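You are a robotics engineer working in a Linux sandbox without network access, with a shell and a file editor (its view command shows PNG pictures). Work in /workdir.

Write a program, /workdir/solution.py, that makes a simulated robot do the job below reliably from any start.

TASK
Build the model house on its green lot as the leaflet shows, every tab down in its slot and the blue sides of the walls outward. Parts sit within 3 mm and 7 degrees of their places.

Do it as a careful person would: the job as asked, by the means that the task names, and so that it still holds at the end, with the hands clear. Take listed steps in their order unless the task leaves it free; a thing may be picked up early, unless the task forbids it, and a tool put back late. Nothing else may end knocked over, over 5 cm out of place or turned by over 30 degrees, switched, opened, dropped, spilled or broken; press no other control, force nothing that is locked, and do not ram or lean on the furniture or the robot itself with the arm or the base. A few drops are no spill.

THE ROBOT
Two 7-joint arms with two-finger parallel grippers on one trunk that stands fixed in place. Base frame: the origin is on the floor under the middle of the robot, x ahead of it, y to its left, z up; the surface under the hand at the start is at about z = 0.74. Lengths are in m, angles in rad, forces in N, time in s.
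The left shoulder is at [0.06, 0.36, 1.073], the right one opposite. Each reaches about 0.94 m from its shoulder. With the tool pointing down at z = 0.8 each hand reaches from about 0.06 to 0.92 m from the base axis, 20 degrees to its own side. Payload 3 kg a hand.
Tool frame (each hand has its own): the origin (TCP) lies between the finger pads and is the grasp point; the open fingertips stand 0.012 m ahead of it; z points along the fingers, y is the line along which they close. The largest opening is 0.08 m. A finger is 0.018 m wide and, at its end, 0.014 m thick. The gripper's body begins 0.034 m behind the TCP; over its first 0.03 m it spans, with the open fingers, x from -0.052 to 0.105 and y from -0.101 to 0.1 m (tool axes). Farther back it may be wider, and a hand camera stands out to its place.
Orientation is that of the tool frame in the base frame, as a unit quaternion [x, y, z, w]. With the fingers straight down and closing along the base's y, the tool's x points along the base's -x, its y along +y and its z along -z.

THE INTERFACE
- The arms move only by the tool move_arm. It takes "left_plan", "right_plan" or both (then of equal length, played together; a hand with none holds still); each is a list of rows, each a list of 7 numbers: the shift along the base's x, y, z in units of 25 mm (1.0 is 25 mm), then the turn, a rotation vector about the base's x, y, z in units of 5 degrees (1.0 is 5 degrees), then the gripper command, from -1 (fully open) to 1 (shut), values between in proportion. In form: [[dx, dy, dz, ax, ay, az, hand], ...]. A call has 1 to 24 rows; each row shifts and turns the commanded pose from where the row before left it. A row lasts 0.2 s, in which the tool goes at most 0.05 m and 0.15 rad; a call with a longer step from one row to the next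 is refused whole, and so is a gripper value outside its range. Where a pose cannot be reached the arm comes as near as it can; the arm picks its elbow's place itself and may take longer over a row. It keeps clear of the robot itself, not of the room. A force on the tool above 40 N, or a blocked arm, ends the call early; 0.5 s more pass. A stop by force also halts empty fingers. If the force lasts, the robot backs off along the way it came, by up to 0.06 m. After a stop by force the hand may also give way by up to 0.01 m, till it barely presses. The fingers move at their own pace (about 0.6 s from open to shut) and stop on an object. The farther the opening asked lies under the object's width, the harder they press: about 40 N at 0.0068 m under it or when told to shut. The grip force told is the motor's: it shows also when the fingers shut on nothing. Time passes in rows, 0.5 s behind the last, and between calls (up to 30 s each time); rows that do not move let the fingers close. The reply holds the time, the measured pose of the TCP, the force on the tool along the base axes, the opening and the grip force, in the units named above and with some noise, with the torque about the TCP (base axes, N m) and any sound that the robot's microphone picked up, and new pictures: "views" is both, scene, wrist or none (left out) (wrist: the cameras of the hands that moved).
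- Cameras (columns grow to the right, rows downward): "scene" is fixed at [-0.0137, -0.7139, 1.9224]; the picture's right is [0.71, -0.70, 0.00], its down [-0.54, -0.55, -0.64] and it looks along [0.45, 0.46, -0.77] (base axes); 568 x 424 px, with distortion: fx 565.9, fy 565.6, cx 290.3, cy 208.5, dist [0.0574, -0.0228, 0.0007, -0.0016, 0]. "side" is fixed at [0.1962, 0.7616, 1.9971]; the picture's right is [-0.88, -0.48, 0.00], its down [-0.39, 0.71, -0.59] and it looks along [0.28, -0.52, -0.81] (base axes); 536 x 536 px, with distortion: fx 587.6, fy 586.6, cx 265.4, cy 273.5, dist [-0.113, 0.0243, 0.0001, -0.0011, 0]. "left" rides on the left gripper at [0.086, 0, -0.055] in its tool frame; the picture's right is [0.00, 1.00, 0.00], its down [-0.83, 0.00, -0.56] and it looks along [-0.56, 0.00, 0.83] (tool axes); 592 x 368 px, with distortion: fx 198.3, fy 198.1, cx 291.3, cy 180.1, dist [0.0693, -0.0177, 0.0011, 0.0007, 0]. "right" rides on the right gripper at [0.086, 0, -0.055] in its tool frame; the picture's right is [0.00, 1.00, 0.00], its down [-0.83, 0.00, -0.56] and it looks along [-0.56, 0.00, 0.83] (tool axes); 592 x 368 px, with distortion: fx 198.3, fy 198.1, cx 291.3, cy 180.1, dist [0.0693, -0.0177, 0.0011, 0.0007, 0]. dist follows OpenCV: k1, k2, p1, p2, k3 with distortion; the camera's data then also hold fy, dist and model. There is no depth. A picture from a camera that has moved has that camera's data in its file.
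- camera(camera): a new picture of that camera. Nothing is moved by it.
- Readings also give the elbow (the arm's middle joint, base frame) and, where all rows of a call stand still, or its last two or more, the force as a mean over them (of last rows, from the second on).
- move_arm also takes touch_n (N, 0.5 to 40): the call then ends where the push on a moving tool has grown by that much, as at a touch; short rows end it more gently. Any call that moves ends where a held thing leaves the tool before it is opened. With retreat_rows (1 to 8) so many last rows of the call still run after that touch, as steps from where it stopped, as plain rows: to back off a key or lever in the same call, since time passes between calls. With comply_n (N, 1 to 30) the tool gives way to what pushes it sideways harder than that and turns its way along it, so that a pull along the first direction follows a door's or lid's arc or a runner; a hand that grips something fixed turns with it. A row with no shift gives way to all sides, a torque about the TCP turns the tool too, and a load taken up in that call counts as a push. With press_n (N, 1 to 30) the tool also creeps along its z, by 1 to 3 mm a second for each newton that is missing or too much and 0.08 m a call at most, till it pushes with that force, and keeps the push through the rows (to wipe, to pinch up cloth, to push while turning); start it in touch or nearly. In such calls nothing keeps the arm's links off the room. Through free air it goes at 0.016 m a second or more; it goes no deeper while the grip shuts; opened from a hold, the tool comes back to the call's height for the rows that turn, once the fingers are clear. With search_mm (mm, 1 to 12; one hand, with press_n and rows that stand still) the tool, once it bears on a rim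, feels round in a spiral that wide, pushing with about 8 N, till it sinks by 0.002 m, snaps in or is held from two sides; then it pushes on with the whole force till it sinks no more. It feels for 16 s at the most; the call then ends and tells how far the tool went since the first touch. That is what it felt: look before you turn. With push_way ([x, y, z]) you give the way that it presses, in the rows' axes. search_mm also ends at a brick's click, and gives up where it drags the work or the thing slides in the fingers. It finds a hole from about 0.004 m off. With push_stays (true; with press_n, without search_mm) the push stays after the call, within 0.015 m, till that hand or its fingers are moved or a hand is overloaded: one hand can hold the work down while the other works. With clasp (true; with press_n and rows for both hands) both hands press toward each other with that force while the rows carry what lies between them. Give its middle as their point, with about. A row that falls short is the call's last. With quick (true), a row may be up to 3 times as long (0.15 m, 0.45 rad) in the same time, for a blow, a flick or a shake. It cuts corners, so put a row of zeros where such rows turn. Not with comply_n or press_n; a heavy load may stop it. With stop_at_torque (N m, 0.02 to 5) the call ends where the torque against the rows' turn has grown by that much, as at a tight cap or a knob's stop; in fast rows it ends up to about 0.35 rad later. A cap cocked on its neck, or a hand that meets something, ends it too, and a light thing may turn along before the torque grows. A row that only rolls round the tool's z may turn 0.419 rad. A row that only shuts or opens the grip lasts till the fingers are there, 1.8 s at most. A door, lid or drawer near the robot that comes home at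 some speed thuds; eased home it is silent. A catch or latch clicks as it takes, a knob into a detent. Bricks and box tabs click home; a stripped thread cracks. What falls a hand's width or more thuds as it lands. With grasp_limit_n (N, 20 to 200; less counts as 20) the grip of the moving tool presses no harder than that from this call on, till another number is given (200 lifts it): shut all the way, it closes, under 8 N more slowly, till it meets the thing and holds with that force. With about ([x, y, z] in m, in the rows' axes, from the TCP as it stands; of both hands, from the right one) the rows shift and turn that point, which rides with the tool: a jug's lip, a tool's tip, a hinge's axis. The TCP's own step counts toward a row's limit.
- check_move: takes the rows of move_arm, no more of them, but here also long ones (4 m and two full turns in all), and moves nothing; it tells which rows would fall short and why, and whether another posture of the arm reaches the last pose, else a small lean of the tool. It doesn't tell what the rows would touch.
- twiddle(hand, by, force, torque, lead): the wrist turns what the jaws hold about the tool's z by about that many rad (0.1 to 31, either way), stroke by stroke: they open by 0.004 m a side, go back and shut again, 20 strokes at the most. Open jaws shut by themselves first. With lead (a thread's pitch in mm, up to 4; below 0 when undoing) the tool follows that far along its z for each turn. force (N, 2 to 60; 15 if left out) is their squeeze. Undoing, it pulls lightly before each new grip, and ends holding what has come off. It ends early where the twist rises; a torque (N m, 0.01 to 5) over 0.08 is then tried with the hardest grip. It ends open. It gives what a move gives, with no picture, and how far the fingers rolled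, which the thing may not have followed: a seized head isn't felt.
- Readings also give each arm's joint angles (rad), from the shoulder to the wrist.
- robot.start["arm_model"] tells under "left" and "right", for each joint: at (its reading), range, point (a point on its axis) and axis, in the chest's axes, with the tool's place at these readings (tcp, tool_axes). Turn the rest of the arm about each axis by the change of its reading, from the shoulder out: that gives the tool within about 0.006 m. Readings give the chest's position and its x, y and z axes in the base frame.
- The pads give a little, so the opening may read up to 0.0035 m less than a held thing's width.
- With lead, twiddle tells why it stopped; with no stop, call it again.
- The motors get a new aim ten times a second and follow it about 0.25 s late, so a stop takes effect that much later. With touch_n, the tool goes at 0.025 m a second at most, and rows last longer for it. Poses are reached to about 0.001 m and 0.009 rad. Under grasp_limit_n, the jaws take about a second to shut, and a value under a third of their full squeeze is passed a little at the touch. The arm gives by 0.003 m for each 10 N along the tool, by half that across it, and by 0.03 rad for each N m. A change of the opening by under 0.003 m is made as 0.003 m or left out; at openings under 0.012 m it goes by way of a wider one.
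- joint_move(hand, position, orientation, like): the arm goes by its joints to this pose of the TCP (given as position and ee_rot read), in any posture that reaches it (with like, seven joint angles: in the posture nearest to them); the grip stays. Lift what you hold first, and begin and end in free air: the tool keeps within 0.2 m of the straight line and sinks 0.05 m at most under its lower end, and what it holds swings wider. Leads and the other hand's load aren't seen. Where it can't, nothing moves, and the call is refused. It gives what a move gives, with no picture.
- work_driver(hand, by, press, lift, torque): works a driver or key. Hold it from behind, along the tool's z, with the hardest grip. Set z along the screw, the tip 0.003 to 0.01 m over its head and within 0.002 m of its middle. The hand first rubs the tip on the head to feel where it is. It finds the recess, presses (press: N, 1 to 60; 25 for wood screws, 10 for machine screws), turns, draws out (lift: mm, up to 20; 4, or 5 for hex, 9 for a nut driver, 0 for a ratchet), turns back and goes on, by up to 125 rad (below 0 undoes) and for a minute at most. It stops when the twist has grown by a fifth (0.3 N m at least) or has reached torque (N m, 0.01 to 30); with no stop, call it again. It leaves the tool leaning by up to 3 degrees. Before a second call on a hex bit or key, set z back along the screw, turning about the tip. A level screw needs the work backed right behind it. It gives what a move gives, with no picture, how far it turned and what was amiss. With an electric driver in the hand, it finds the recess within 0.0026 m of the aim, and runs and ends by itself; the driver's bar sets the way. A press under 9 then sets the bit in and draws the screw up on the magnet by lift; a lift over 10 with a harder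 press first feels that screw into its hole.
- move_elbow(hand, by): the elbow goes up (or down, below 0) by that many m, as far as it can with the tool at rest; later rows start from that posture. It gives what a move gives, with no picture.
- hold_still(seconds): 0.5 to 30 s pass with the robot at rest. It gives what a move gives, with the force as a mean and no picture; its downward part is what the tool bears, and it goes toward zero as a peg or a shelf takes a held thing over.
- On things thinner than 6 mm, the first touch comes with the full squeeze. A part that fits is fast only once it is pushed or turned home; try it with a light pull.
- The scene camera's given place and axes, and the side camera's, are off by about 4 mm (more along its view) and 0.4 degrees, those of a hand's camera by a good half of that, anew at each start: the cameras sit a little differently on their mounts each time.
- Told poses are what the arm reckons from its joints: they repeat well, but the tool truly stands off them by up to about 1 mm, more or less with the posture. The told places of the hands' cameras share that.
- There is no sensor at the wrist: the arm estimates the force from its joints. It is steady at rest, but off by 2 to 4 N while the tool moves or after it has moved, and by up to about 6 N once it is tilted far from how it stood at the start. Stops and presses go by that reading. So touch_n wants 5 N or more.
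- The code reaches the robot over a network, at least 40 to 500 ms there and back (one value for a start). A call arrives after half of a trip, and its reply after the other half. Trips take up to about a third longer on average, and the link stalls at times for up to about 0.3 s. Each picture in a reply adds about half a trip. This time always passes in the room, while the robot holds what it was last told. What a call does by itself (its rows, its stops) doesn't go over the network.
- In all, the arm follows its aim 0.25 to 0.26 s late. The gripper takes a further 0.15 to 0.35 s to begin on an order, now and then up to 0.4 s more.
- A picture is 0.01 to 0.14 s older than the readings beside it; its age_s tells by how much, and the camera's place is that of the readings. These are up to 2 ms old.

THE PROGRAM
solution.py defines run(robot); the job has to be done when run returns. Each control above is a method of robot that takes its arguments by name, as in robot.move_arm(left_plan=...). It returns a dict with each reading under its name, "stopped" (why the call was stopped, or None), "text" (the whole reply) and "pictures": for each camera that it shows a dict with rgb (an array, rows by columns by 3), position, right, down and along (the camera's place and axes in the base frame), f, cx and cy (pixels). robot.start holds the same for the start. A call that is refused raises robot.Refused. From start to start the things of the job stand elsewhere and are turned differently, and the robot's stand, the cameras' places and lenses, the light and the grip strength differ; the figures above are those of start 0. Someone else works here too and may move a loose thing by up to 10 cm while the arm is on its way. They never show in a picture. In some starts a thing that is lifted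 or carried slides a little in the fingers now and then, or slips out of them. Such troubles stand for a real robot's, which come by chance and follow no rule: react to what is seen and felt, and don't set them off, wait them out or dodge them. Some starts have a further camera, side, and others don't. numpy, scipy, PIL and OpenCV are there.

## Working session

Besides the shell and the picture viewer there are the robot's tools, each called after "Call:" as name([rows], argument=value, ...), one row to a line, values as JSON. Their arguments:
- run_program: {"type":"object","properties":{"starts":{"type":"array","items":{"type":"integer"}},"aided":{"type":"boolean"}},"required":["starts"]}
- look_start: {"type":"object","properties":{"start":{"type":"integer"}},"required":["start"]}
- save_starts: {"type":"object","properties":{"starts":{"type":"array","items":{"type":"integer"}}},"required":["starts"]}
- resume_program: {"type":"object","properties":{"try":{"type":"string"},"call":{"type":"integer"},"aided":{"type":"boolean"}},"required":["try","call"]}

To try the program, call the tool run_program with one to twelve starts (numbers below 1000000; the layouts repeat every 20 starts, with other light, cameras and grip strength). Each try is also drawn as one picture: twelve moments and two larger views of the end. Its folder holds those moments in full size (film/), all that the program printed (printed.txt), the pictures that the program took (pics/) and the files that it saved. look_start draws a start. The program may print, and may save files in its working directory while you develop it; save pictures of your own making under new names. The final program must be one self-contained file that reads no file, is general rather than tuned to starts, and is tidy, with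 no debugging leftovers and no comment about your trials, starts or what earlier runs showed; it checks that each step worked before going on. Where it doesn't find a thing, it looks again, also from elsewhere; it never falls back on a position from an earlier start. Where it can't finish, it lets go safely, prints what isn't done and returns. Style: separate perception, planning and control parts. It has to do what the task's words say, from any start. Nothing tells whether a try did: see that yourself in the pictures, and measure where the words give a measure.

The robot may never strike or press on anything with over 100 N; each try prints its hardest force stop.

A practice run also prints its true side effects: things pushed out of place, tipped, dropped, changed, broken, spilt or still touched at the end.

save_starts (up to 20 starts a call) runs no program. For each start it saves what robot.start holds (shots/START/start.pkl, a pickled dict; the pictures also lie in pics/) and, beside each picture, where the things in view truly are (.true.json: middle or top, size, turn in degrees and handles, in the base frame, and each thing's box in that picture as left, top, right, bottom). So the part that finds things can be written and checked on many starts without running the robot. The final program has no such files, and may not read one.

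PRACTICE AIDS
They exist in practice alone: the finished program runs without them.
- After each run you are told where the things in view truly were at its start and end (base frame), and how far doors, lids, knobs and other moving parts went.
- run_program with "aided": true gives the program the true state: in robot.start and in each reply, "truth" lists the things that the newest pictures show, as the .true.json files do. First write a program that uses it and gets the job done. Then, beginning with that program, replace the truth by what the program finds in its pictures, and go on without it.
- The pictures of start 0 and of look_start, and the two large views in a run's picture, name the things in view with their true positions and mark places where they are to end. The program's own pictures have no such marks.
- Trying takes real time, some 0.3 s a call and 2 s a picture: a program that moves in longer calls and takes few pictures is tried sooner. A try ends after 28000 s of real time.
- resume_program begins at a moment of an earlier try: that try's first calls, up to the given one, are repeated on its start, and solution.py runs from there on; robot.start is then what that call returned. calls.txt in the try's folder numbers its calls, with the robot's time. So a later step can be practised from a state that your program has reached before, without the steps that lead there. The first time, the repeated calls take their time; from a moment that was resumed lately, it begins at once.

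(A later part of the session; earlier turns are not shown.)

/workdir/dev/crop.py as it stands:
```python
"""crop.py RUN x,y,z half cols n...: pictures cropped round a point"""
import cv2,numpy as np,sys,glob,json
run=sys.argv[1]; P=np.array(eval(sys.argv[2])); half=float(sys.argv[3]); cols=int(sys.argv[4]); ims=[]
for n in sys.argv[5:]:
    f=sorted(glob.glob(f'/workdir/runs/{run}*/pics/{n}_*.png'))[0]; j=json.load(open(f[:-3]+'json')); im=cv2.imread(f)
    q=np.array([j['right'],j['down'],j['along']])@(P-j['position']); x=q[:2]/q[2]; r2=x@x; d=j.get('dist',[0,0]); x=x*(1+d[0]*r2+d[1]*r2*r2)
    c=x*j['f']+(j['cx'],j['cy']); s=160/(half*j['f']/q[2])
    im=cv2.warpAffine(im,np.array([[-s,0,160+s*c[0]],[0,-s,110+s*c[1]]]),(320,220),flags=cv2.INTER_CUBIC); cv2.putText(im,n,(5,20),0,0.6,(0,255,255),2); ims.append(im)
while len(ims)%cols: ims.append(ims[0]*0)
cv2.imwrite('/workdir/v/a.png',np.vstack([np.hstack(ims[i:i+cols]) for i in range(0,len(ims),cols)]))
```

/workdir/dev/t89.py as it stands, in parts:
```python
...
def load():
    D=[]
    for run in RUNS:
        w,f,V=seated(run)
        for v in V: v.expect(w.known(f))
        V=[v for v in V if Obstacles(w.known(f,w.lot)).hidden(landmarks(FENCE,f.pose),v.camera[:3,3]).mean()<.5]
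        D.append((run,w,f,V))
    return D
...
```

View /workdir/runs/040_start258/film.png

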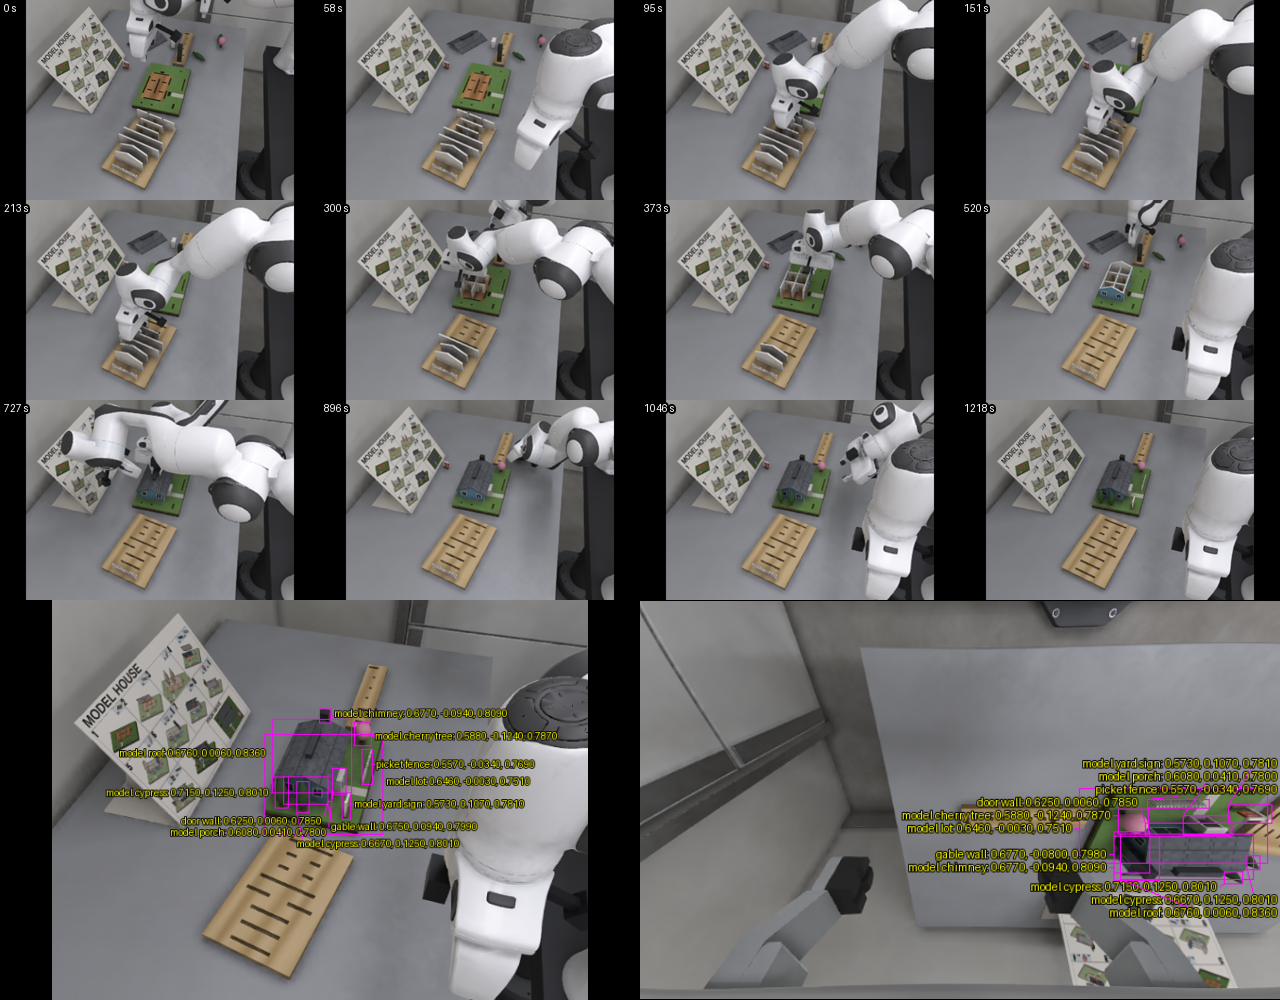

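```bash
cd /workdir; grep -l "roof or the lot\|roof is not seen" runs/0[1-4]*/printed.txt | xargs -n1 dirname | xargs -n1 basename | tr '\n' ' '; echo; for r in 040_start254 040_start258; do echo $r; awk '{printf "%s:%s:%s ",$1,int($2),substr($4,1,6)}' runs/$r/calls.txt | tr ' ' '\n' | awk -F: '$2>640 && $2<860' | tr '\n' ' ' | sed 's/move_a/m/g;s/camera/c/g'; echo; done; python - <<'E'
import json,glob,os,numpy as np
for run,P in (('040_start254',(.728,.059,.83)),('040_start258',(.676,.006,.83))):
    out=[]
    for fn in sorted(glob.glob(f'/workdir/runs/{run}/pics/*.json')):
        n=int(os.path.basename(fn)[:3]); j=json.load(open(fn)); d=np.array(P)-j['position']; r=np.linalg.norm(d)
        if 330<n<470: out.append('%d%s:%.2f'%(n,os.path.basename(fn)[4],r))
    print(run,' '.join(out))
E
```

```text
015_start57 016_start101 016_start106 018_start115 021_start201 021_start206 030_start213 031_start220 031_start227 034_start234 034_start236 038_start247 040_start254 040_start258 
040_start254
274:641:m 275:643:m 276:645:m 277:650:m 278:650:c 279:650:c 280:656:m 281:660:m 282:661:m 283:661:c 284:662:c 285:664:m 286:666:m 287:666:c 288:667:c 289:673:m 290:675:m 291:676:m 292:677:c 293:681:m 294:682:move_e 295:683:c 296:687:m 297:689:move_e 298:693:m 299:693:c 300:703:m 301:706:m 302:707:c 303:710:m 304:710:c 305:713:m 306:716:m 307:716:c 308:720:m 309:723:m 310:724:m 311:727:m 312:733:m 313:735:m 314:739:m 315:739:c 316:740:c 317:744:m 318:750:m 319:753:m 320:754:c 321:754:c 322:758:m 323:759:c 324:759:c 325:764:m 326:765:m 327:769:m 328:769:c 329:769:c 330:774:m 331:779:m 332:782:m 333:784:m 334:784:c 335:784:c 336:787:m 337:789:m 338:789:c 339:790:c 340:794:m 341:796:m 342:798:m 343:798:c 344:802:m 345:802:c 346:808:m 347:810:move_e 348:812:m 349:815:m 350:816:c 351:820:m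 352:822:m 353:824:m 354:826:m 355:829:m 356:833:m 357:833:c 358:834:c 359:838:m 360:844:m 361:847:m 362:848:m 363:849:c 364:849:c 365:852:m 366:854:m 367:854:c 368:855:c 369:859:m 
040_start258
298:641:m 299:641:c 300:652:m 301:655:m 302:656:move_e 303:657:c 304:661:m 305:661:c 306:664:m 307:665:m 308:665:c 309:669:m 310:671:m 311:673:m 312:675:m 313:681:m 314:684:m 315:688:m 316:689:c 317:689:c 318:693:m 319:699:m 320:699:c 321:699:c 322:703:m 323:703:c 324:703:c 325:709:m 326:710:m 327:712:move_e 328:716:m 329:716:c 330:717:c 331:721:m 332:726:m 333:730:m 334:731:m 335:731:c 336:731:c 337:734:m 338:736:m 339:736:c 340:737:c 341:741:m 342:743:m 343:745:m 344:745:c 345:749:m 346:749:c 347:752:m 348:756:m 349:756:c 350:760:m 351:762:m 352:763:m 353:766:m 354:768:m 355:774:m 356:774:c 357:774:c 358:779:m 359:784:m 360:787:m 361:789:m 362:790:m 363:790:c 364:790:c 365:793:m 366:795:m 367:795:c 368:796:c 369:801:m 370:802:m 371:803:m 372:807:m 373:807:c 374:810:m 375:810:c 376:813:m 377:818:m 378:820:m 379:820:c 380:824:m 381:826:m 382:828:m 383:830:m 384:836:m 385:840:m 386:840:c 387:841:c 388:846:m 389:849:m 390:850:m 391:851:c 392:851:c 393:854:m 394:856:m 395:856:c 396:856:c 
040_start254 331r:0.22 332l:0.33 336r:0.18 339r:0.23 344l:0.21 347r:0.43 349r:0.28 352r:0.36 361r:0.14 362l:0.29 366r:0.12 367l:0.29 369r:0.14 370l:0.29 375r:0.13 376l:0.28 381r:0.10 382l:0.28 385r:0.14 386l:0.28 390r:0.19 392r:0.20 398l:0.17 405l:0.15 406r:0.29 411l:0.12 412r:0.29 416l:0.15 417r:0.29 420r:0.63 423r:0.41 426r:0.54 436r:0.24 437l:0.20 440r:0.24 441l:0.20 443r:0.24 444l:0.20 448r:0.24 449l:0.20 452r:0.25 453l:0.20 458r:0.53 461r:0.39 464r:0.43
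040_start258 331l:0.32 337r:0.18 339r:0.23 342r:0.17 347r:0.28 349r:0.48 352r:0.45 361r:0.15 362l:0.27 365r:0.13 366l:0.27 368r:0.14 369l:0.27 374r:0.13 375l:0.26 381r:0.10 382l:0.26 385r:0.14 386l:0.26 390r:0.20 392r:0.20 395r:0.15 403r:0.15 404l:0.27 410r:0.12 411l:0.27 414r:0.15 415l:0.27 421r:0.55 423r:0.37 427r:0.52 434r:0.22 435l:0.19 440r:0.21 441l:0.19 444r:0.21 445l:0.19 449l:0.21 454r:0.44 458l:0.33 468l:0.18 469r:0.24
```

```bash
cd /workdir/dev; python crop.py 040_start258 .676,.006,.83 .15 4 362 366 369 375 382 386 390 392 395 404 411 415
```

```text
(no output)
```

View /workdir/v/a.png

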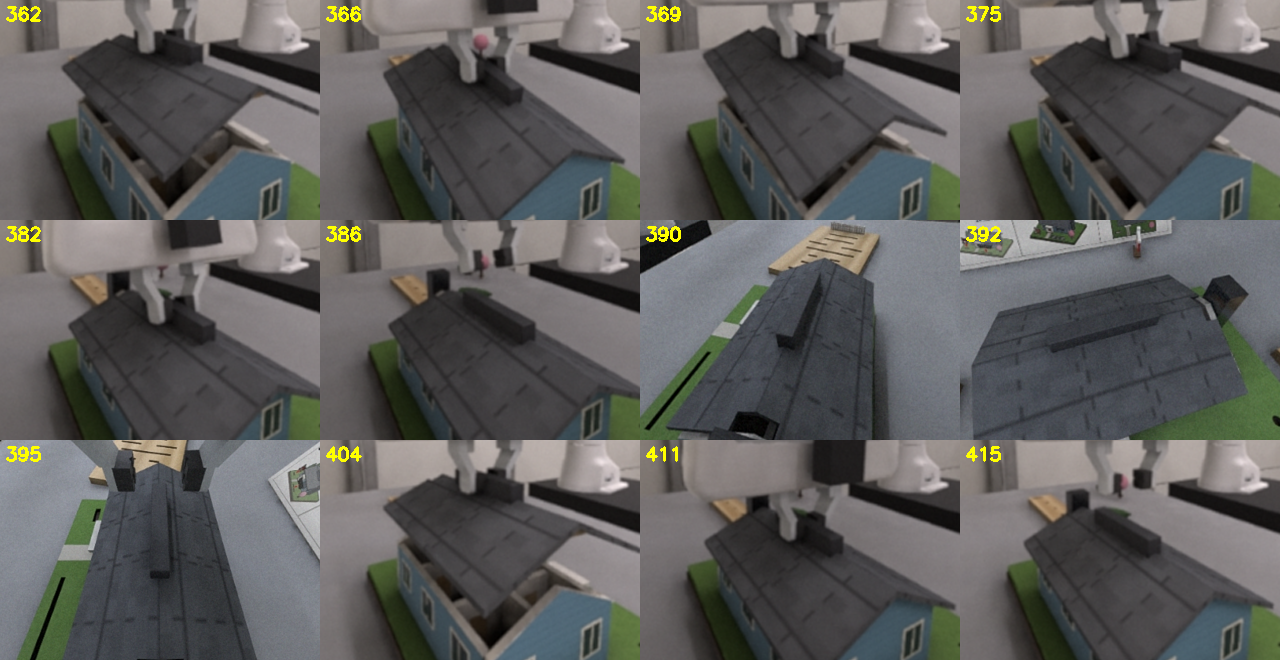

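Call:
run_program(starts=[262,263,264,265,266,267,268,269,270,271])

```text
start 262: the program ran to its end; ended at 1419 s after 564 calls; force stops 0; side effects: none; picture: runs/041_start262/film.png
truly, at the start (base frame, m): model lot middle [0.674, 0.111, 0.751], turned 162.0 degrees; notched hall wall middle [0.687, 0.354, 0.778], turned -8.0 degrees; cross wall middle [0.692, 0.388, 0.778], turned -8.0 degrees; cross wall middle [0.696, 0.421, 0.778], turned -8.0 degrees; window wall middle [0.701, 0.455, 0.779], turned -8.0 degrees; door wall middle [0.706, 0.489, 0.779], turned -8.0 degrees; gable wall middle [0.711, 0.522, 0.793], turned -8.0 degrees; gable wall middle [0.715, 0.556, 0.793], turned -8.0 degrees; picket fence middle [0.72, 0.59, 0.764], turned -8.0 degrees; model chimney middle [0.615, -0.11, 0.804], turned -90.0 degrees; model porch middle [0.538, -0.411, 0.766], turned 90.0 degrees; model cypress middle [0.693, -0.156, 0.756], turned -93.0 degrees; model cypress middle [0.545, -0.308, 0.754], turned -112.0 degrees; model cherry tree middle [0.517, -0.18, 0.774], turned 148.0 degrees; model yard sign middle [0.726, -0.385, 0.768], turned 56.0 degrees; model roof middle [0.775, -0.214, 0.764], turned -86.0 degrees
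truly, at the end (base frame, m): model lot middle [0.674, 0.111, 0.751], turned 162.0 degrees; notched hall wall middle [0.675, 0.079, 0.783], turned -18.0 degrees; cross wall middle [0.705, 0.069, 0.783], turned -108.0 degrees; cross wall middle [0.644, 0.089, 0.783], turned -108.0 degrees; window wall middle [0.659, 0.029, 0.785], turned -18.0 degrees; door wall middle [0.69, 0.128, 0.785], turned 162.0 degrees; gable wall middle [0.757, 0.052, 0.798], turned 72.0 degrees; gable wall middle [0.592, 0.106, 0.798], turned -108.0 degrees; picket fence middle [0.673, 0.206, 0.769], turned 162.0 degrees; model chimney middle [0.579, 0.11, 0.809], turned -18.0 degrees; model porch middle [0.729, 0.133, 0.78], turned 162.0 degrees; model cypress middle [0.775, 0.005, 0.801], turned 60.0 degrees; model cypress middle [0.79, 0.051, 0.801], turned -58.0 degrees; model cherry tree middle [0.579, 0.205, 0.787], turned 149.0 degrees; model yard sign middle [0.802, 0.145, 0.781], turned 162.0 degrees; model roof middle [0.675, 0.079, 0.836], turned 162.0 degrees
setback: the porch has to be taken anew
setback: the sign has to be taken anew
the house is built

start 263: the program ran to its end; ended at 1168 s after 503 calls; force stops 0; side effects: none; picture: runs/041_start263/film.png
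truly, at the start (base frame, m): model lot middle [0.558, 0.047, 0.751], turned 152.0 degrees; notched hall wall middle [0.72, 0.277, 0.778], turned 18.0 degrees; cross wall middle [0.709, 0.309, 0.778], turned 18.0 degrees; cross wall middle [0.699, 0.341, 0.778], turned 18.0 degrees; window wall middle [0.688, 0.373, 0.779], turned 18.0 degrees; door wall middle [0.677, 0.406, 0.779], turned 18.0 degrees; gable wall middle [0.667, 0.438, 0.793], turned 18.0 degrees; gable wall middle [0.656, 0.47, 0.793], turned 18.0 degrees; picket fence middle [0.646, 0.503, 0.764], turned 18.0 degrees; model chimney middle [0.665, -0.16, 0.804], turned -90.0 degrees; model porch middle [0.79, -0.086, 0.766], turned -15.0 degrees; model cypress middle [0.605, -0.343, 0.753], turned 28.0 degrees; model cypress middle [0.585, -0.278, 0.753], turned -100.0 degrees; model cherry tree middle [0.549, -0.165, 0.774], turned 122.0 degrees; model yard sign middle [0.789, -0.14, 0.768], turned 111.0 degrees; model roof middle [0.837, -0.311, 0.764], turned 88.0 degrees
truly, at the end (base frame, m): model lot middle [0.558, 0.047, 0.751], turned 152.0 degrees; notched hall wall middle [0.553, 0.015, 0.783], turned -28.0 degrees; cross wall middle [0.581, 0.0, 0.783], turned -118.0 degrees; cross wall middle [0.525, 0.031, 0.783], turned -118.0 degrees; window wall middle [0.528, -0.031, 0.785], turned -28.0 degrees; door wall middle [0.577, 0.061, 0.785], turned 152.0 degrees; gable wall middle [0.629, -0.026, 0.798], turned 62.0 degrees; gable wall middle [0.476, 0.057, 0.798], turned -118.0 degrees; picket fence middle [0.575, 0.14, 0.769], turned 152.0 degrees; model chimney middle [0.464, 0.063, 0.809], turned 151.0 degrees; model porch middle [0.616, 0.059, 0.78], turned -29.0 degrees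; model cypress middle [0.638, -0.076, 0.801], turned 49.0 degrees; model cypress middle [0.661, -0.034, 0.801], turned -127.0 degrees; model cherry tree middle [0.481, 0.156, 0.787], turned 140.0 degrees; model yard sign middle [0.69, 0.057, 0.781], turned 152.0 degrees; model roof middle [0.553, 0.015, 0.836], turned 152.0 degrees
the house is built

start 264: the program ran to its end; ended at 288 s after 99 calls; force stops 0; side effects: none; picture: runs/041_start264/film.png
truly, at the start (base frame, m): model lot middle [0.622, 0.037, 0.751], turned -176.0 degrees; notched hall wall middle [0.547, 0.268, 0.778], turned 8.0 degrees; cross wall middle [0.542, 0.301, 0.778], turned 8.0 degrees; cross wall middle [0.538, 0.335, 0.778], turned 8.0 degrees; window wall middle [0.533, 0.369, 0.779], turned 8.0 degrees; door wall middle [0.528, 0.402, 0.779], turned 8.0 degrees; gable wall middle [0.523, 0.436, 0.793], turned 8.0 degrees; gable wall middle [0.518, 0.47, 0.793], turned 8.0 degrees; picket fence middle [0.514, 0.503, 0.764], turned 8.0 degrees; model chimney middle [0.574, -0.145, 0.804], turned -89.0 degrees; model porch middle [0.757, -0.114, 0.766], turned 163.0 degrees; model cypress middle [0.617, -0.508, 0.753], turned 136.0 degrees; model cypress middle [0.479, -0.253, 0.753], turned 75.0 degrees; model cherry tree middle [0.396, -0.487, 0.774], turned 61.0 degrees; model yard sign middle [0.402, -0.372, 0.768], turned 39.0 degrees; model roof middle [0.778, -0.3, 0.764], turned 76.0 degrees
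truly, at the end (base frame, m): model lot middle [0.622, 0.037, 0.751], turned -176.0 degrees; notched hall wall middle [0.547, 0.268, 0.778], turned 8.0 degrees; cross wall middle [0.542, 0.301, 0.778], turned 8.0 degrees; cross wall middle [0.538, 0.335, 0.778], turned 8.0 degrees; window wall middle [0.533, 0.369, 0.779], turned 8.0 degrees; door wall middle [0.528, 0.402, 0.779], turned 8.0 degrees; gable wall middle [0.523, 0.436, 0.793], turned 8.0 degrees; gable wall middle [0.518, 0.47, 0.793], turned 8.0 degrees; picket fence middle [0.514, 0.503, 0.764], turned 8.0 degrees; model chimney middle [0.574, -0.145, 0.804], turned -89.0 degrees; model porch middle [0.757, -0.114, 0.766], turned 163.0 degrees; model cypress middle [0.617, -0.508, 0.753], turned 136.0 degrees; model cypress middle [0.479, -0.253, 0.753], turned 75.0 degrees; model cherry tree middle [0.396, -0.487, 0.774], turned 61.0 degrees; model yard sign middle [0.402, -0.372, 0.768], turned 39.0 degrees; model roof middle [0.778, -0.3, 0.764], turned 76.0 degrees
stopped: the sign is not to be found
not done: hall wall, cross wall, cross wall, window wall, door wall, gable, gable, porch, chimney, roof, cherry tree, cypress, cypress, sign, fence

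start 265: the program ran to its end; ended at 1225 s after 549 calls; force stops 0; side effects: none; picture: runs/041_start265/film.png
truly, at the start (base frame, m): model lot middle [0.683, 0.022, 0.751], turned 169.0 degrees; notched hall wall middle [0.771, 0.275, 0.778], turned 3.0 degrees; cross wall middle [0.769, 0.308, 0.778], turned 3.0 degrees; cross wall middle [0.767, 0.342, 0.778], turned 3.0 degrees; window wall middle [0.766, 0.376, 0.779], turned 3.0 degrees; door wall middle [0.764, 0.41, 0.779], turned 3.0 degrees; gable wall middle [0.762, 0.444, 0.793], turned 3.0 degrees; gable wall middle [0.76, 0.478, 0.793], turned 3.0 degrees; picket fence middle [0.759, 0.512, 0.764], turned 3.0 degrees; model chimney middle [0.639, -0.156, 0.804], turned -86.0 degrees; model porch middle [0.572, -0.348, 0.766], turned -27.0 degrees; model cypress middle [0.585, -0.431, 0.754], turned -70.0 degrees; model cypress middle [0.598, -0.284, 0.753], turned -12.0 degrees; model cherry tree middle [0.825, -0.455, 0.774], turned 72.0 degrees; model yard sign middle [0.662, -0.5, 0.768], turned 58.0 degrees; model roof middle [0.852, -0.28, 0.764], turned -161.0 degrees
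truly, at the end (base frame, m): model lot middle [0.683, 0.022, 0.751], turned 169.0 degrees; notched hall wall middle [0.687, -0.01, 0.783], turned -11.0 degrees; cross wall middle [0.719, -0.016, 0.783], turned -101.0 degrees; cross wall middle [0.656, -0.004, 0.783], turned -101.0 degrees; window wall middle [0.677, -0.061, 0.785], turned -11.0 degrees; door wall middle [0.697, 0.041, 0.785], turned 169.0 degrees; gable wall middle [0.772, -0.027, 0.798], turned 79.0 degrees; gable wall middle [0.602, 0.007, 0.798], turned -101.0 degrees; picket fence middle [0.671, 0.116, 0.769], turned 169.0 degrees; model chimney middle [0.589, 0.01, 0.809], turned 169.0 degrees; model porch middle [0.734, 0.05, 0.78], turned -11.0 degrees; model cypress middle [0.804, -0.025, 0.801], turned 98.0 degrees; model cypress middle [0.795, -0.072, 0.801], turned 82.0 degrees; model cherry tree middle [0.577, 0.104, 0.787], turned 176.0 degrees; model yard sign middle [0.806, 0.07, 0.781], turned 168.0 degrees; model roof middle [0.687, -0.01, 0.836], turned 169.0 degrees
setback: the right hand did not get where it was sent
setback: the cypress is not seen to be seated
setback: the sign has to be taken anew
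the house is built

start 266: the program ran to its end; ended at 1238 s after 497 calls; force stops 0; side effects: none; picture: runs/041_start266/film.png
truly, at the start (base frame, m): model lot middle [0.69, -0.1, 0.751], turned -90.0 degrees; notched hall wall middle [0.641, 0.108, 0.778], turned -11.0 degrees; cross wall middle [0.648, 0.141, 0.778], turned -11.0 degrees; cross wall middle [0.654, 0.174, 0.778], turned -11.0 degrees; window wall middle [0.661, 0.208, 0.779], turned -11.0 degrees; door wall middle [0.667, 0.241, 0.779], turned -11.0 degrees; gable wall middle [0.674, 0.274, 0.793], turned -11.0 degrees; gable wall middle [0.681, 0.308, 0.793], turned -11.0 degrees; picket fence middle [0.687, 0.341, 0.764], turned -11.0 degrees; model chimney middle [0.615, -0.31, 0.804], turned -90.0 degrees; model porch middle [0.489, -0.487, 0.766], turned 144.0 degrees; model cypress middle [0.849, -0.196, 0.753], turned 63.0 degrees; model cypress middle [0.549, -0.324, 0.753], turned -1.0 degrees; model cherry tree middle [0.514, -0.607, 0.774], turned -94.0 degrees; model yard sign middle [0.654, -0.45, 0.768], turned 90.0 degrees; model roof middle [0.78, -0.433, 0.764], turned -110.0 degrees
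truly, at the end (base frame, m): model lot middle [0.69, -0.1, 0.751], turned -90.0 degrees; notched hall wall middle [0.72, -0.091, 0.783], turned -90.0 degrees; cross wall middle [0.72, -0.058, 0.783], turned -180.0 degrees; cross wall middle [0.72, -0.123, 0.783], turned -180.0 degrees; window wall middle [0.772, -0.09, 0.785], turned 90.0 degrees; door wall middle [0.668, -0.09, 0.785], turned -90.0 degrees; gable wall middle [0.72, -0.003, 0.798], turned 180.0 degrees; gable wall middle [0.72, -0.177, 0.798], turned 0.0 degrees; picket fence middle [0.6, -0.13, 0.769], turned -90.0 degrees; model chimney middle [0.72, -0.191, 0.809], turned -90.0 degrees; model porch middle [0.652, -0.056, 0.78], turned 90.0 degrees; model cypress middle [0.712, 0.028, 0.801], turned 115.0 degrees; model cypress middle [0.76, 0.028, 0.801], turned -122.0 degrees; model cherry tree middle [0.63, -0.22, 0.787], turned -80.0 degrees; model yard sign middle [0.618, 0.011, 0.781], turned -90.0 degrees; model roof middle [0.72, -0.091, 0.836], turned -90.0 degrees
the house is built

start 267: the program ran to its end; ended at 1218 s after 543 calls; force stops 0; side effects: none; picture: runs/041_start267/film.png
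truly, at the start (base frame, m): model lot middle [0.624, 0.122, 0.751], turned -177.0 degrees; notched hall wall middle [0.605, 0.317, 0.778], turned -18.0 degrees; cross wall middle [0.616, 0.349, 0.778], turned -18.0 degrees; cross wall middle [0.626, 0.381, 0.778], turned -18.0 degrees; window wall middle [0.637, 0.414, 0.779], turned -18.0 degrees; door wall middle [0.647, 0.446, 0.779], turned -18.0 degrees; gable wall middle [0.658, 0.478, 0.793], turned -18.0 degrees; gable wall middle [0.668, 0.511, 0.793], turned -18.0 degrees; picket fence middle [0.679, 0.543, 0.764], turned -18.0 degrees; model chimney middle [0.615, -0.11, 0.804], turned -90.0 degrees; model porch middle [0.585, -0.047, 0.766], turned 82.0 degrees; model cypress middle [0.736, -0.376, 0.753], turned -127.0 degrees; model cypress middle [0.676, -0.061, 0.753], turned 157.0 degrees; model cherry tree middle [0.65, -0.492, 0.774], turned 55.0 degrees; model yard sign middle [0.515, -0.203, 0.768], turned -157.0 degrees; model roof middle [0.757, -0.215, 0.764], turned -112.0 degrees
truly, at the end (base frame, m): model lot middle [0.624, 0.122, 0.751], turned -177.0 degrees; notched hall wall middle [0.636, 0.092, 0.783], turned 3.0 degrees; cross wall middle [0.668, 0.094, 0.783], turned -87.0 degrees; cross wall middle [0.604, 0.09, 0.783], turned -87.0 degrees; window wall middle [0.638, 0.04, 0.785], turned 3.0 degrees; door wall middle [0.633, 0.144, 0.785], turned -177.0 degrees; gable wall middle [0.722, 0.096, 0.798], turned 93.0 degrees; gable wall middle [0.548, 0.088, 0.798], turned -87.0 degrees; picket fence middle [0.59, 0.21, 0.769], turned -177.0 degrees; model chimney middle [0.535, 0.087, 0.809], turned 3.0 degrees; model porch middle [0.667, 0.162, 0.78], turned 3.0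 degrees; model cypress middle [0.753, 0.106, 0.801], turned -151.0 degrees; model cypress middle [0.755, 0.058, 0.801], turned 73.0 degrees; model cherry tree middle [0.501, 0.176, 0.787], turned 49.0 degrees; model yard sign middle [0.732, 0.199, 0.781], turned -177.0 degrees; model roof middle [0.636, 0.092, 0.836], turned -177.0 degrees
setback: the chimney slipped out of the fingers
the house is built

start 268: the program ran to its end; ended at 1319 s after 548 calls; force stops 0; side effects: none; picture: runs/041_start268/film.png
truly, at the start (base frame, m): model lot middle [0.692, -0.043, 0.751], turned -93.0 degrees; notched hall wall middle [0.691, 0.176, 0.778], turned 8.0 degrees; cross wall middle [0.686, 0.21, 0.778], turned 8.0 degrees; cross wall middle [0.681, 0.243, 0.778], turned 8.0 degrees; window wall middle [0.676, 0.277, 0.779], turned 8.0 degrees; door wall middle [0.671, 0.311, 0.779], turned 8.0 degrees; gable wall middle [0.666, 0.344, 0.793], turned 8.0 degrees; gable wall middle [0.661, 0.378, 0.793], turned 8.0 degrees; picket fence middle [0.656, 0.411, 0.764], turned 8.0 degrees; model chimney middle [0.686, -0.243, 0.804], turned -90.0 degrees; model porch middle [0.558, -0.27, 0.766], turned -105.0 degrees; model cypress middle [0.911, -0.27, 0.754], turned 106.0 degrees; model cypress middle [0.541, -0.096, 0.753], turned -128.0 degrees; model cherry tree middle [0.539, -0.506, 0.774], turned 174.0 degrees; model yard sign middle [0.528, -0.364, 0.768], turned 83.0 degrees; model roof middle [0.818, -0.344, 0.764], turned -85.0 degrees
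truly, at the end (base frame, m): model lot middle [0.692, -0.043, 0.751], turned -93.0 degrees; notched hall wall middle [0.722, -0.034, 0.783], turned -93.0 degrees; cross wall middle [0.724, -0.002, 0.783], turned 178.0 degrees; cross wall middle [0.721, -0.066, 0.783], turned 178.0 degrees; window wall middle [0.774, -0.037, 0.785], turned 88.0 degrees; door wall middle [0.67, -0.032, 0.785], turned -92.0 degrees; gable wall middle [0.727, 0.053, 0.798], turned 178.0 degrees; gable wall middle [0.719, -0.121, 0.798], turned -3.0 degrees; picket fence middle [0.601, -0.069, 0.769], turned -93.0 degrees; model chimney middle [0.718, -0.135, 0.809], turned -92.0 degrees; model porch middle [0.656, 0.004, 0.78], turned -93.0 degrees; model cypress middle [0.767, 0.082, 0.801], turned 24.0 degrees; model cypress middle [0.72, 0.084, 0.801], turned -8.0 degrees; model cherry tree middle [0.626, -0.16, 0.787], turned -117.0 degrees; model yard sign middle [0.625, 0.071, 0.781], turned -93.0 degrees; model roof middle [0.723, -0.034, 0.836], turned -93.0 degrees
setback: the window wall or the lot has shifted
the house is built

start 269: the program ran to its end; ended at 1139 s after 513 calls; force stops 0; side effects: none; picture: runs/041_start269/film.png
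truly, at the start (base frame, m): model lot middle [0.656, -0.013, 0.751], turned 176.0 degrees; notched hall wall middle [0.826, 0.194, 0.778], turned 11.0 degrees; cross wall middle [0.819, 0.227, 0.778], turned 11.0 degrees; cross wall middle [0.813, 0.26, 0.778], turned 11.0 degrees; window wall middle [0.806, 0.294, 0.779], turned 11.0 degrees; door wall middle [0.8, 0.327, 0.779], turned 11.0 degrees; gable wall middle [0.793, 0.361, 0.793], turned 11.0 degrees; gable wall middle [0.787, 0.394, 0.793], turned 11.0 degrees; picket fence middle [0.781, 0.427, 0.764], turned 11.0 degrees; model chimney middle [0.675, -0.28, 0.804], turned -91.0 degrees; model porch middle [0.785, -0.288, 0.766], turned -46.0 degrees; model cypress middle [0.666, -0.593, 0.753], turned -129.0 degrees; model cypress middle [0.632, -0.232, 0.753], turned -27.0 degrees; model cherry tree middle [0.76, -0.218, 0.774], turned 17.0 degrees; model yard sign middle [0.514, -0.527, 0.768], turned -83.0 degrees; model roof middle [0.863, -0.42, 0.764], turned 169.0 degrees
truly, at the end (base frame, m): model lot middle [0.656, -0.013, 0.751], turned 176.0 degrees; notched hall wall middle [0.664, -0.043, 0.783], turned 176.0 degrees; cross wall middle [0.696, -0.045, 0.783], turned -94.0 degrees; cross wall middle [0.632, -0.041, 0.783], turned -94.0 degrees; window wall middle [0.661, -0.095, 0.785], turned -3.0 degrees; door wall middle [0.667, 0.009, 0.785], turned 176.0 degrees; gable wall middle [0.751, -0.049, 0.798], turned 87.0 degrees; gable wall middle [0.577, -0.038, 0.798], turned -93.0 degrees; picket fence middle [0.631, 0.079, 0.769], turned 176.0 degrees; model chimney middle [0.564, -0.037, 0.809], turned 176.0 degrees; model porch middle [0.703, 0.023, 0.78], turned -4.0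 degrees; model cypress middle [0.782, -0.043, 0.801], turned -37.0 degrees; model cypress middle [0.779, -0.091, 0.801], turned 68.0 degrees; model cherry tree middle [0.54, 0.055, 0.787], turned 102.0 degrees; model yard sign middle [0.771, 0.052, 0.781], turned 176.0 degrees; model roof middle [0.664, -0.043, 0.836], turned 176.0 degrees
setback: the hall wall slipped out of the fingers
the house is built

start 270: the program ran to its end; ended at 1175 s after 511 calls; force stops 0; side effects: none; picture: runs/041_start270/film.png
truly, at the start (base frame, m): model lot middle [0.598, -0.028, 0.751], turned 1.0 degrees; notched hall wall middle [0.681, 0.178, 0.778], turned 20.0 degrees; cross wall middle [0.669, 0.21, 0.778], turned 20.0 degrees; cross wall middle [0.657, 0.242, 0.778], turned 20.0 degrees; window wall middle [0.645, 0.274, 0.779], turned 20.0 degrees; door wall middle [0.634, 0.306, 0.779], turned 20.0 degrees; gable wall middle [0.622, 0.338, 0.793], turned 20.0 degrees; gable wall middle [0.61, 0.37, 0.793], turned 20.0 degrees; picket fence middle [0.598, 0.402, 0.764], turned 20.0 degrees; model chimney middle [0.565, -0.21, 0.804], turned -90.0 degrees; model porch middle [0.402, -0.378, 0.766], turned 70.0 degrees; model cypress middle [0.595, -0.525, 0.753], turned 166.0 degrees; model cypress middle [0.501, -0.312, 0.756], turned -97.0 degrees; model cherry tree middle [0.427, -0.223, 0.774], turned 57.0 degrees; model yard sign middle [0.446, -0.427, 0.768], turned -179.0 degrees; model roof middle [0.869, -0.373, 0.764], turned -118.0 degrees
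truly, at the end (base frame, m): model lot middle [0.598, -0.028, 0.751], turned 1.0 degrees; notched hall wall middle [0.588, 0.001, 0.783], turned 1.0 degrees; cross wall middle [0.556, 0.001, 0.783], turned -89.0 degrees; cross wall middle [0.62, 0.002, 0.783], turned -89.0 degrees; window wall middle [0.587, 0.054, 0.785], turned -179.0 degrees; door wall middle [0.589, -0.05, 0.785], turned 1.0 degrees; gable wall middle [0.501, 0.0, 0.798], turned -89.0 degrees; gable wall middle [0.675, 0.003, 0.798], turned 91.0 degrees; picket fence middle [0.63, -0.118, 0.769], turned 1.0 degrees; model chimney middle [0.688, 0.003, 0.809], turned 1.0 degrees; model porch middle [0.554, -0.067, 0.78], turned -179.0 degrees; model cypress middle [0.469, 0.039, 0.801], turned 146.0 degrees; model cypress middle [0.47, -0.008, 0.801], turned 99.0 degrees; model cherry tree middle [0.72, -0.086, 0.787], turned 18.0 degrees; model yard sign middle [0.489, -0.102, 0.781], turned 1.0 degrees; model roof middle [0.589, 0.002, 0.836], turned 1.0 degrees
the house is built

start 271: the program ran to its end; ended at 1180 s after 492 calls; force stops 0; side effects: none; picture: runs/041_start271/film.png
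truly, at the start (base frame, m): model lot middle [0.696, 0.085, 0.751], turned 10.0 degrees; notched hall wall middle [0.677, 0.265, 0.778], turned 9.0 degrees; cross wall middle [0.672, 0.298, 0.778], turned 9.0 degrees; cross wall middle [0.667, 0.332, 0.778], turned 9.0 degrees; window wall middle [0.661, 0.365, 0.779], turned 9.0 degrees; door wall middle [0.656, 0.399, 0.779], turned 9.0 degrees; gable wall middle [0.651, 0.432, 0.793], turned 9.0 degrees; gable wall middle [0.646, 0.466, 0.793], turned 9.0 degrees; picket fence middle [0.64, 0.5, 0.764], turned 9.0 degrees; model chimney middle [0.665, -0.16, 0.804], turned -90.0 degrees; model porch middle [0.518, -0.293, 0.766], turned 71.0 degrees; model cypress middle [0.752, -0.109, 0.753], turned 90.0 degrees; model cypress middle [0.663, -0.486, 0.753], turned -6.0 degrees; model cherry tree middle [0.665, -0.371, 0.782], turned -90.0 degrees; model yard sign middle [0.474, -0.071, 0.768], turned -18.0 degrees; model roof middle [0.819, -0.277, 0.764], turned -63.0 degrees
truly, at the end (base frame, m): model lot middle [0.696, 0.085, 0.751], turned 10.0 degrees; notched hall wall middle [0.681, 0.112, 0.783], turned 10.0 degrees; cross wall middle [0.65, 0.107, 0.783], turned -80.0 degrees; cross wall middle [0.713, 0.118, 0.783], turned -80.0 degrees; window wall middle [0.672, 0.163, 0.785], turned -170.0 degrees; door wall middle [0.69, 0.061, 0.785], turned 10.0 degrees; gable wall middle [0.595, 0.097, 0.798], turned -80.0 degrees; gable wall middle [0.767, 0.127, 0.798], turned 100.0 degrees; picket fence middle [0.741, 0.001, 0.769], turned 10.0 degrees; model chimney middle [0.78, 0.13, 0.809], turned -170.0 degrees; model porch middle [0.658, 0.04, 0.78], turned 10.0 degrees; model cypress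 middle [0.566, 0.084, 0.801], turned -69.0 degrees; model cypress middle [0.558, 0.132, 0.801], turned 81.0 degrees; model cherry tree middle [0.824, 0.046, 0.787], turned -156.0 degrees; model yard sign middle [0.599, -0.006, 0.781], turned 10.0 degrees; model roof middle [0.681, 0.112, 0.836], turned 10.0 degrees
the house is built
```

```bash
cd /workdir/dev; ls ../runs/041_start264/pics/*.png | xargs -n1 basename | sed 's/.png//' | tr '\n' ' '; python - <<'E'
import json,glob,os,numpy as np
P=np.array([.402,-.372,.768]); out=[]
for fn in sorted(glob.glob('/workdir/runs/041_start264/pics/*.json')):
    j=json.load(open(fn)); d=P-j['position']; r=np.linalg.norm(d); a=np.array(j['along']); p=np.array(j['position'])
    out.append('%s r%.2f cos%.2f aim%s'%(os.path.basename(fn)[:5],r,d@a/r,(p+a*(.765-p[2])/a[2])[:2].round(2)))
print('\n'+'\n'.join(out))
E
```

```text
000_left 000_right 000_scene 000_side 002_left 003_right 006_left 007_right 009_left 010_right 013_left 014_right 018_left 022_left 026_left 032_right 036_right 042_left 046_left 049_left 054_right 058_right 063_left 064_right 067_left 068_right 070_left 071_right 073_left 074_right 079_left 083_left 085_left 088_left 091_left 095_left 096_right 098_left 099_right 101_left 102_right 105_left 106_right 110_left 112_left 116_left 119_right 123_left 
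000_l r0.74 cos0.29 aim[0.71 0.29]
000_r r0.43 cos0.62 aim[ 0.74 -0.19]
000_s r0.83 cos0.97 aim[ 0.54 -0.07]
000_s r1.40 cos0.96 aim[0.55 0.06]
002_l r0.64 cos0.49 aim[0.54 0.17]
003_r r0.39 cos0.80 aim[ 0.54 -0.17]
006_l r0.67 cos0.30 aim[0.78 0.17]
007_r r0.44 cos0.46 aim[ 0.78 -0.17]
009_l r0.92 cos0.22 aim[0.78 0.46]
010_r r0.40 cos0.50 aim[ 0.78 -0.46]
013_l r0.90 cos0.35 aim[0.54 0.46]
014_r r0.35 cos0.90 aim[ 0.54 -0.46]
018_l r0.71 cos0.04 aim[0.91 0.18]
022_l r0.86 cos0.74 aim[0.87 0.08]
026_l r0.59 cos-0.63 aim[0.88 0.28]
032_r r0.50 cos-0.76 aim[0.92 0.17]
036_r r0.54 cos-0.49 aim[1.09 0.08]
042_l r0.71 cos0.05 aim[0.91 0.18]
046_l r0.86 cos0.73 aim[0.87 0.08]
049_l r0.59 cos-0.63 aim[0.88 0.28]
054_r r0.50 cos-0.77 aim[0.92 0.17]
058_r r0.54 cos-0.49 aim[1.1  0.08]
063_l r0.64 cos0.10 aim[0.61 0.34]
064_r r0.39 cos0.89 aim[ 0.61 -0.34]
067_l r0.67 cos-0.10 aim[0.85 0.34]
068_r r0.44 cos0.49 aim[ 0.85 -0.34]
070_l r0.92 cos-0.19 aim[0.85 0.63]
071_r r0.40 cos0.26 aim[ 0.85 -0.63]
073_l r0.90 cos-0.05 aim[0.61 0.63]
074_r r0.35 cos0.68 aim[ 0.61 -0.63]
079_l r0.69 cos-0.12 aim[0.91 0.21]
083_l r0.85 cos0.70 aim[0.87 0.12]
085_l r0.59 cos-0.63 aim[0.89 0.29]
088_l r0.51 cos-0.83 aim[0.94 0.16]
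091_l r0.73 cos0.57 aim[0.81 0.11]
095_l r0.64 cos0.64 aim[0.43 0.12]
096_r r0.39 cos0.77 aim[ 0.43 -0.12]
098_l r0.67 cos0.54 aim[0.67 0.12]
099_r r0.43 cos0.57 aim[ 0.67 -0.12]
101_l r0.92 cos0.44 aim[0.67 0.41]
102_r r0.40 cos0.74 aim[ 0.67 -0.41]
105_l r0.90 cos0.51 aim[0.43 0.41]
106_r r0.35 cos0.99 aim[ 0.43 -0.41]
110_l r0.75 cos0.23 aim[0.9  0.18]
112_l r0.60 cos-0.62 aim[0.88 0.31]
116_l r0.90 cos0.86 aim[0.83 0.06]
119_r r0.51 cos-0.76 aim[0.93 0.23]
123_l r0.72 cos0.60 aim[0.79 0.09]
```

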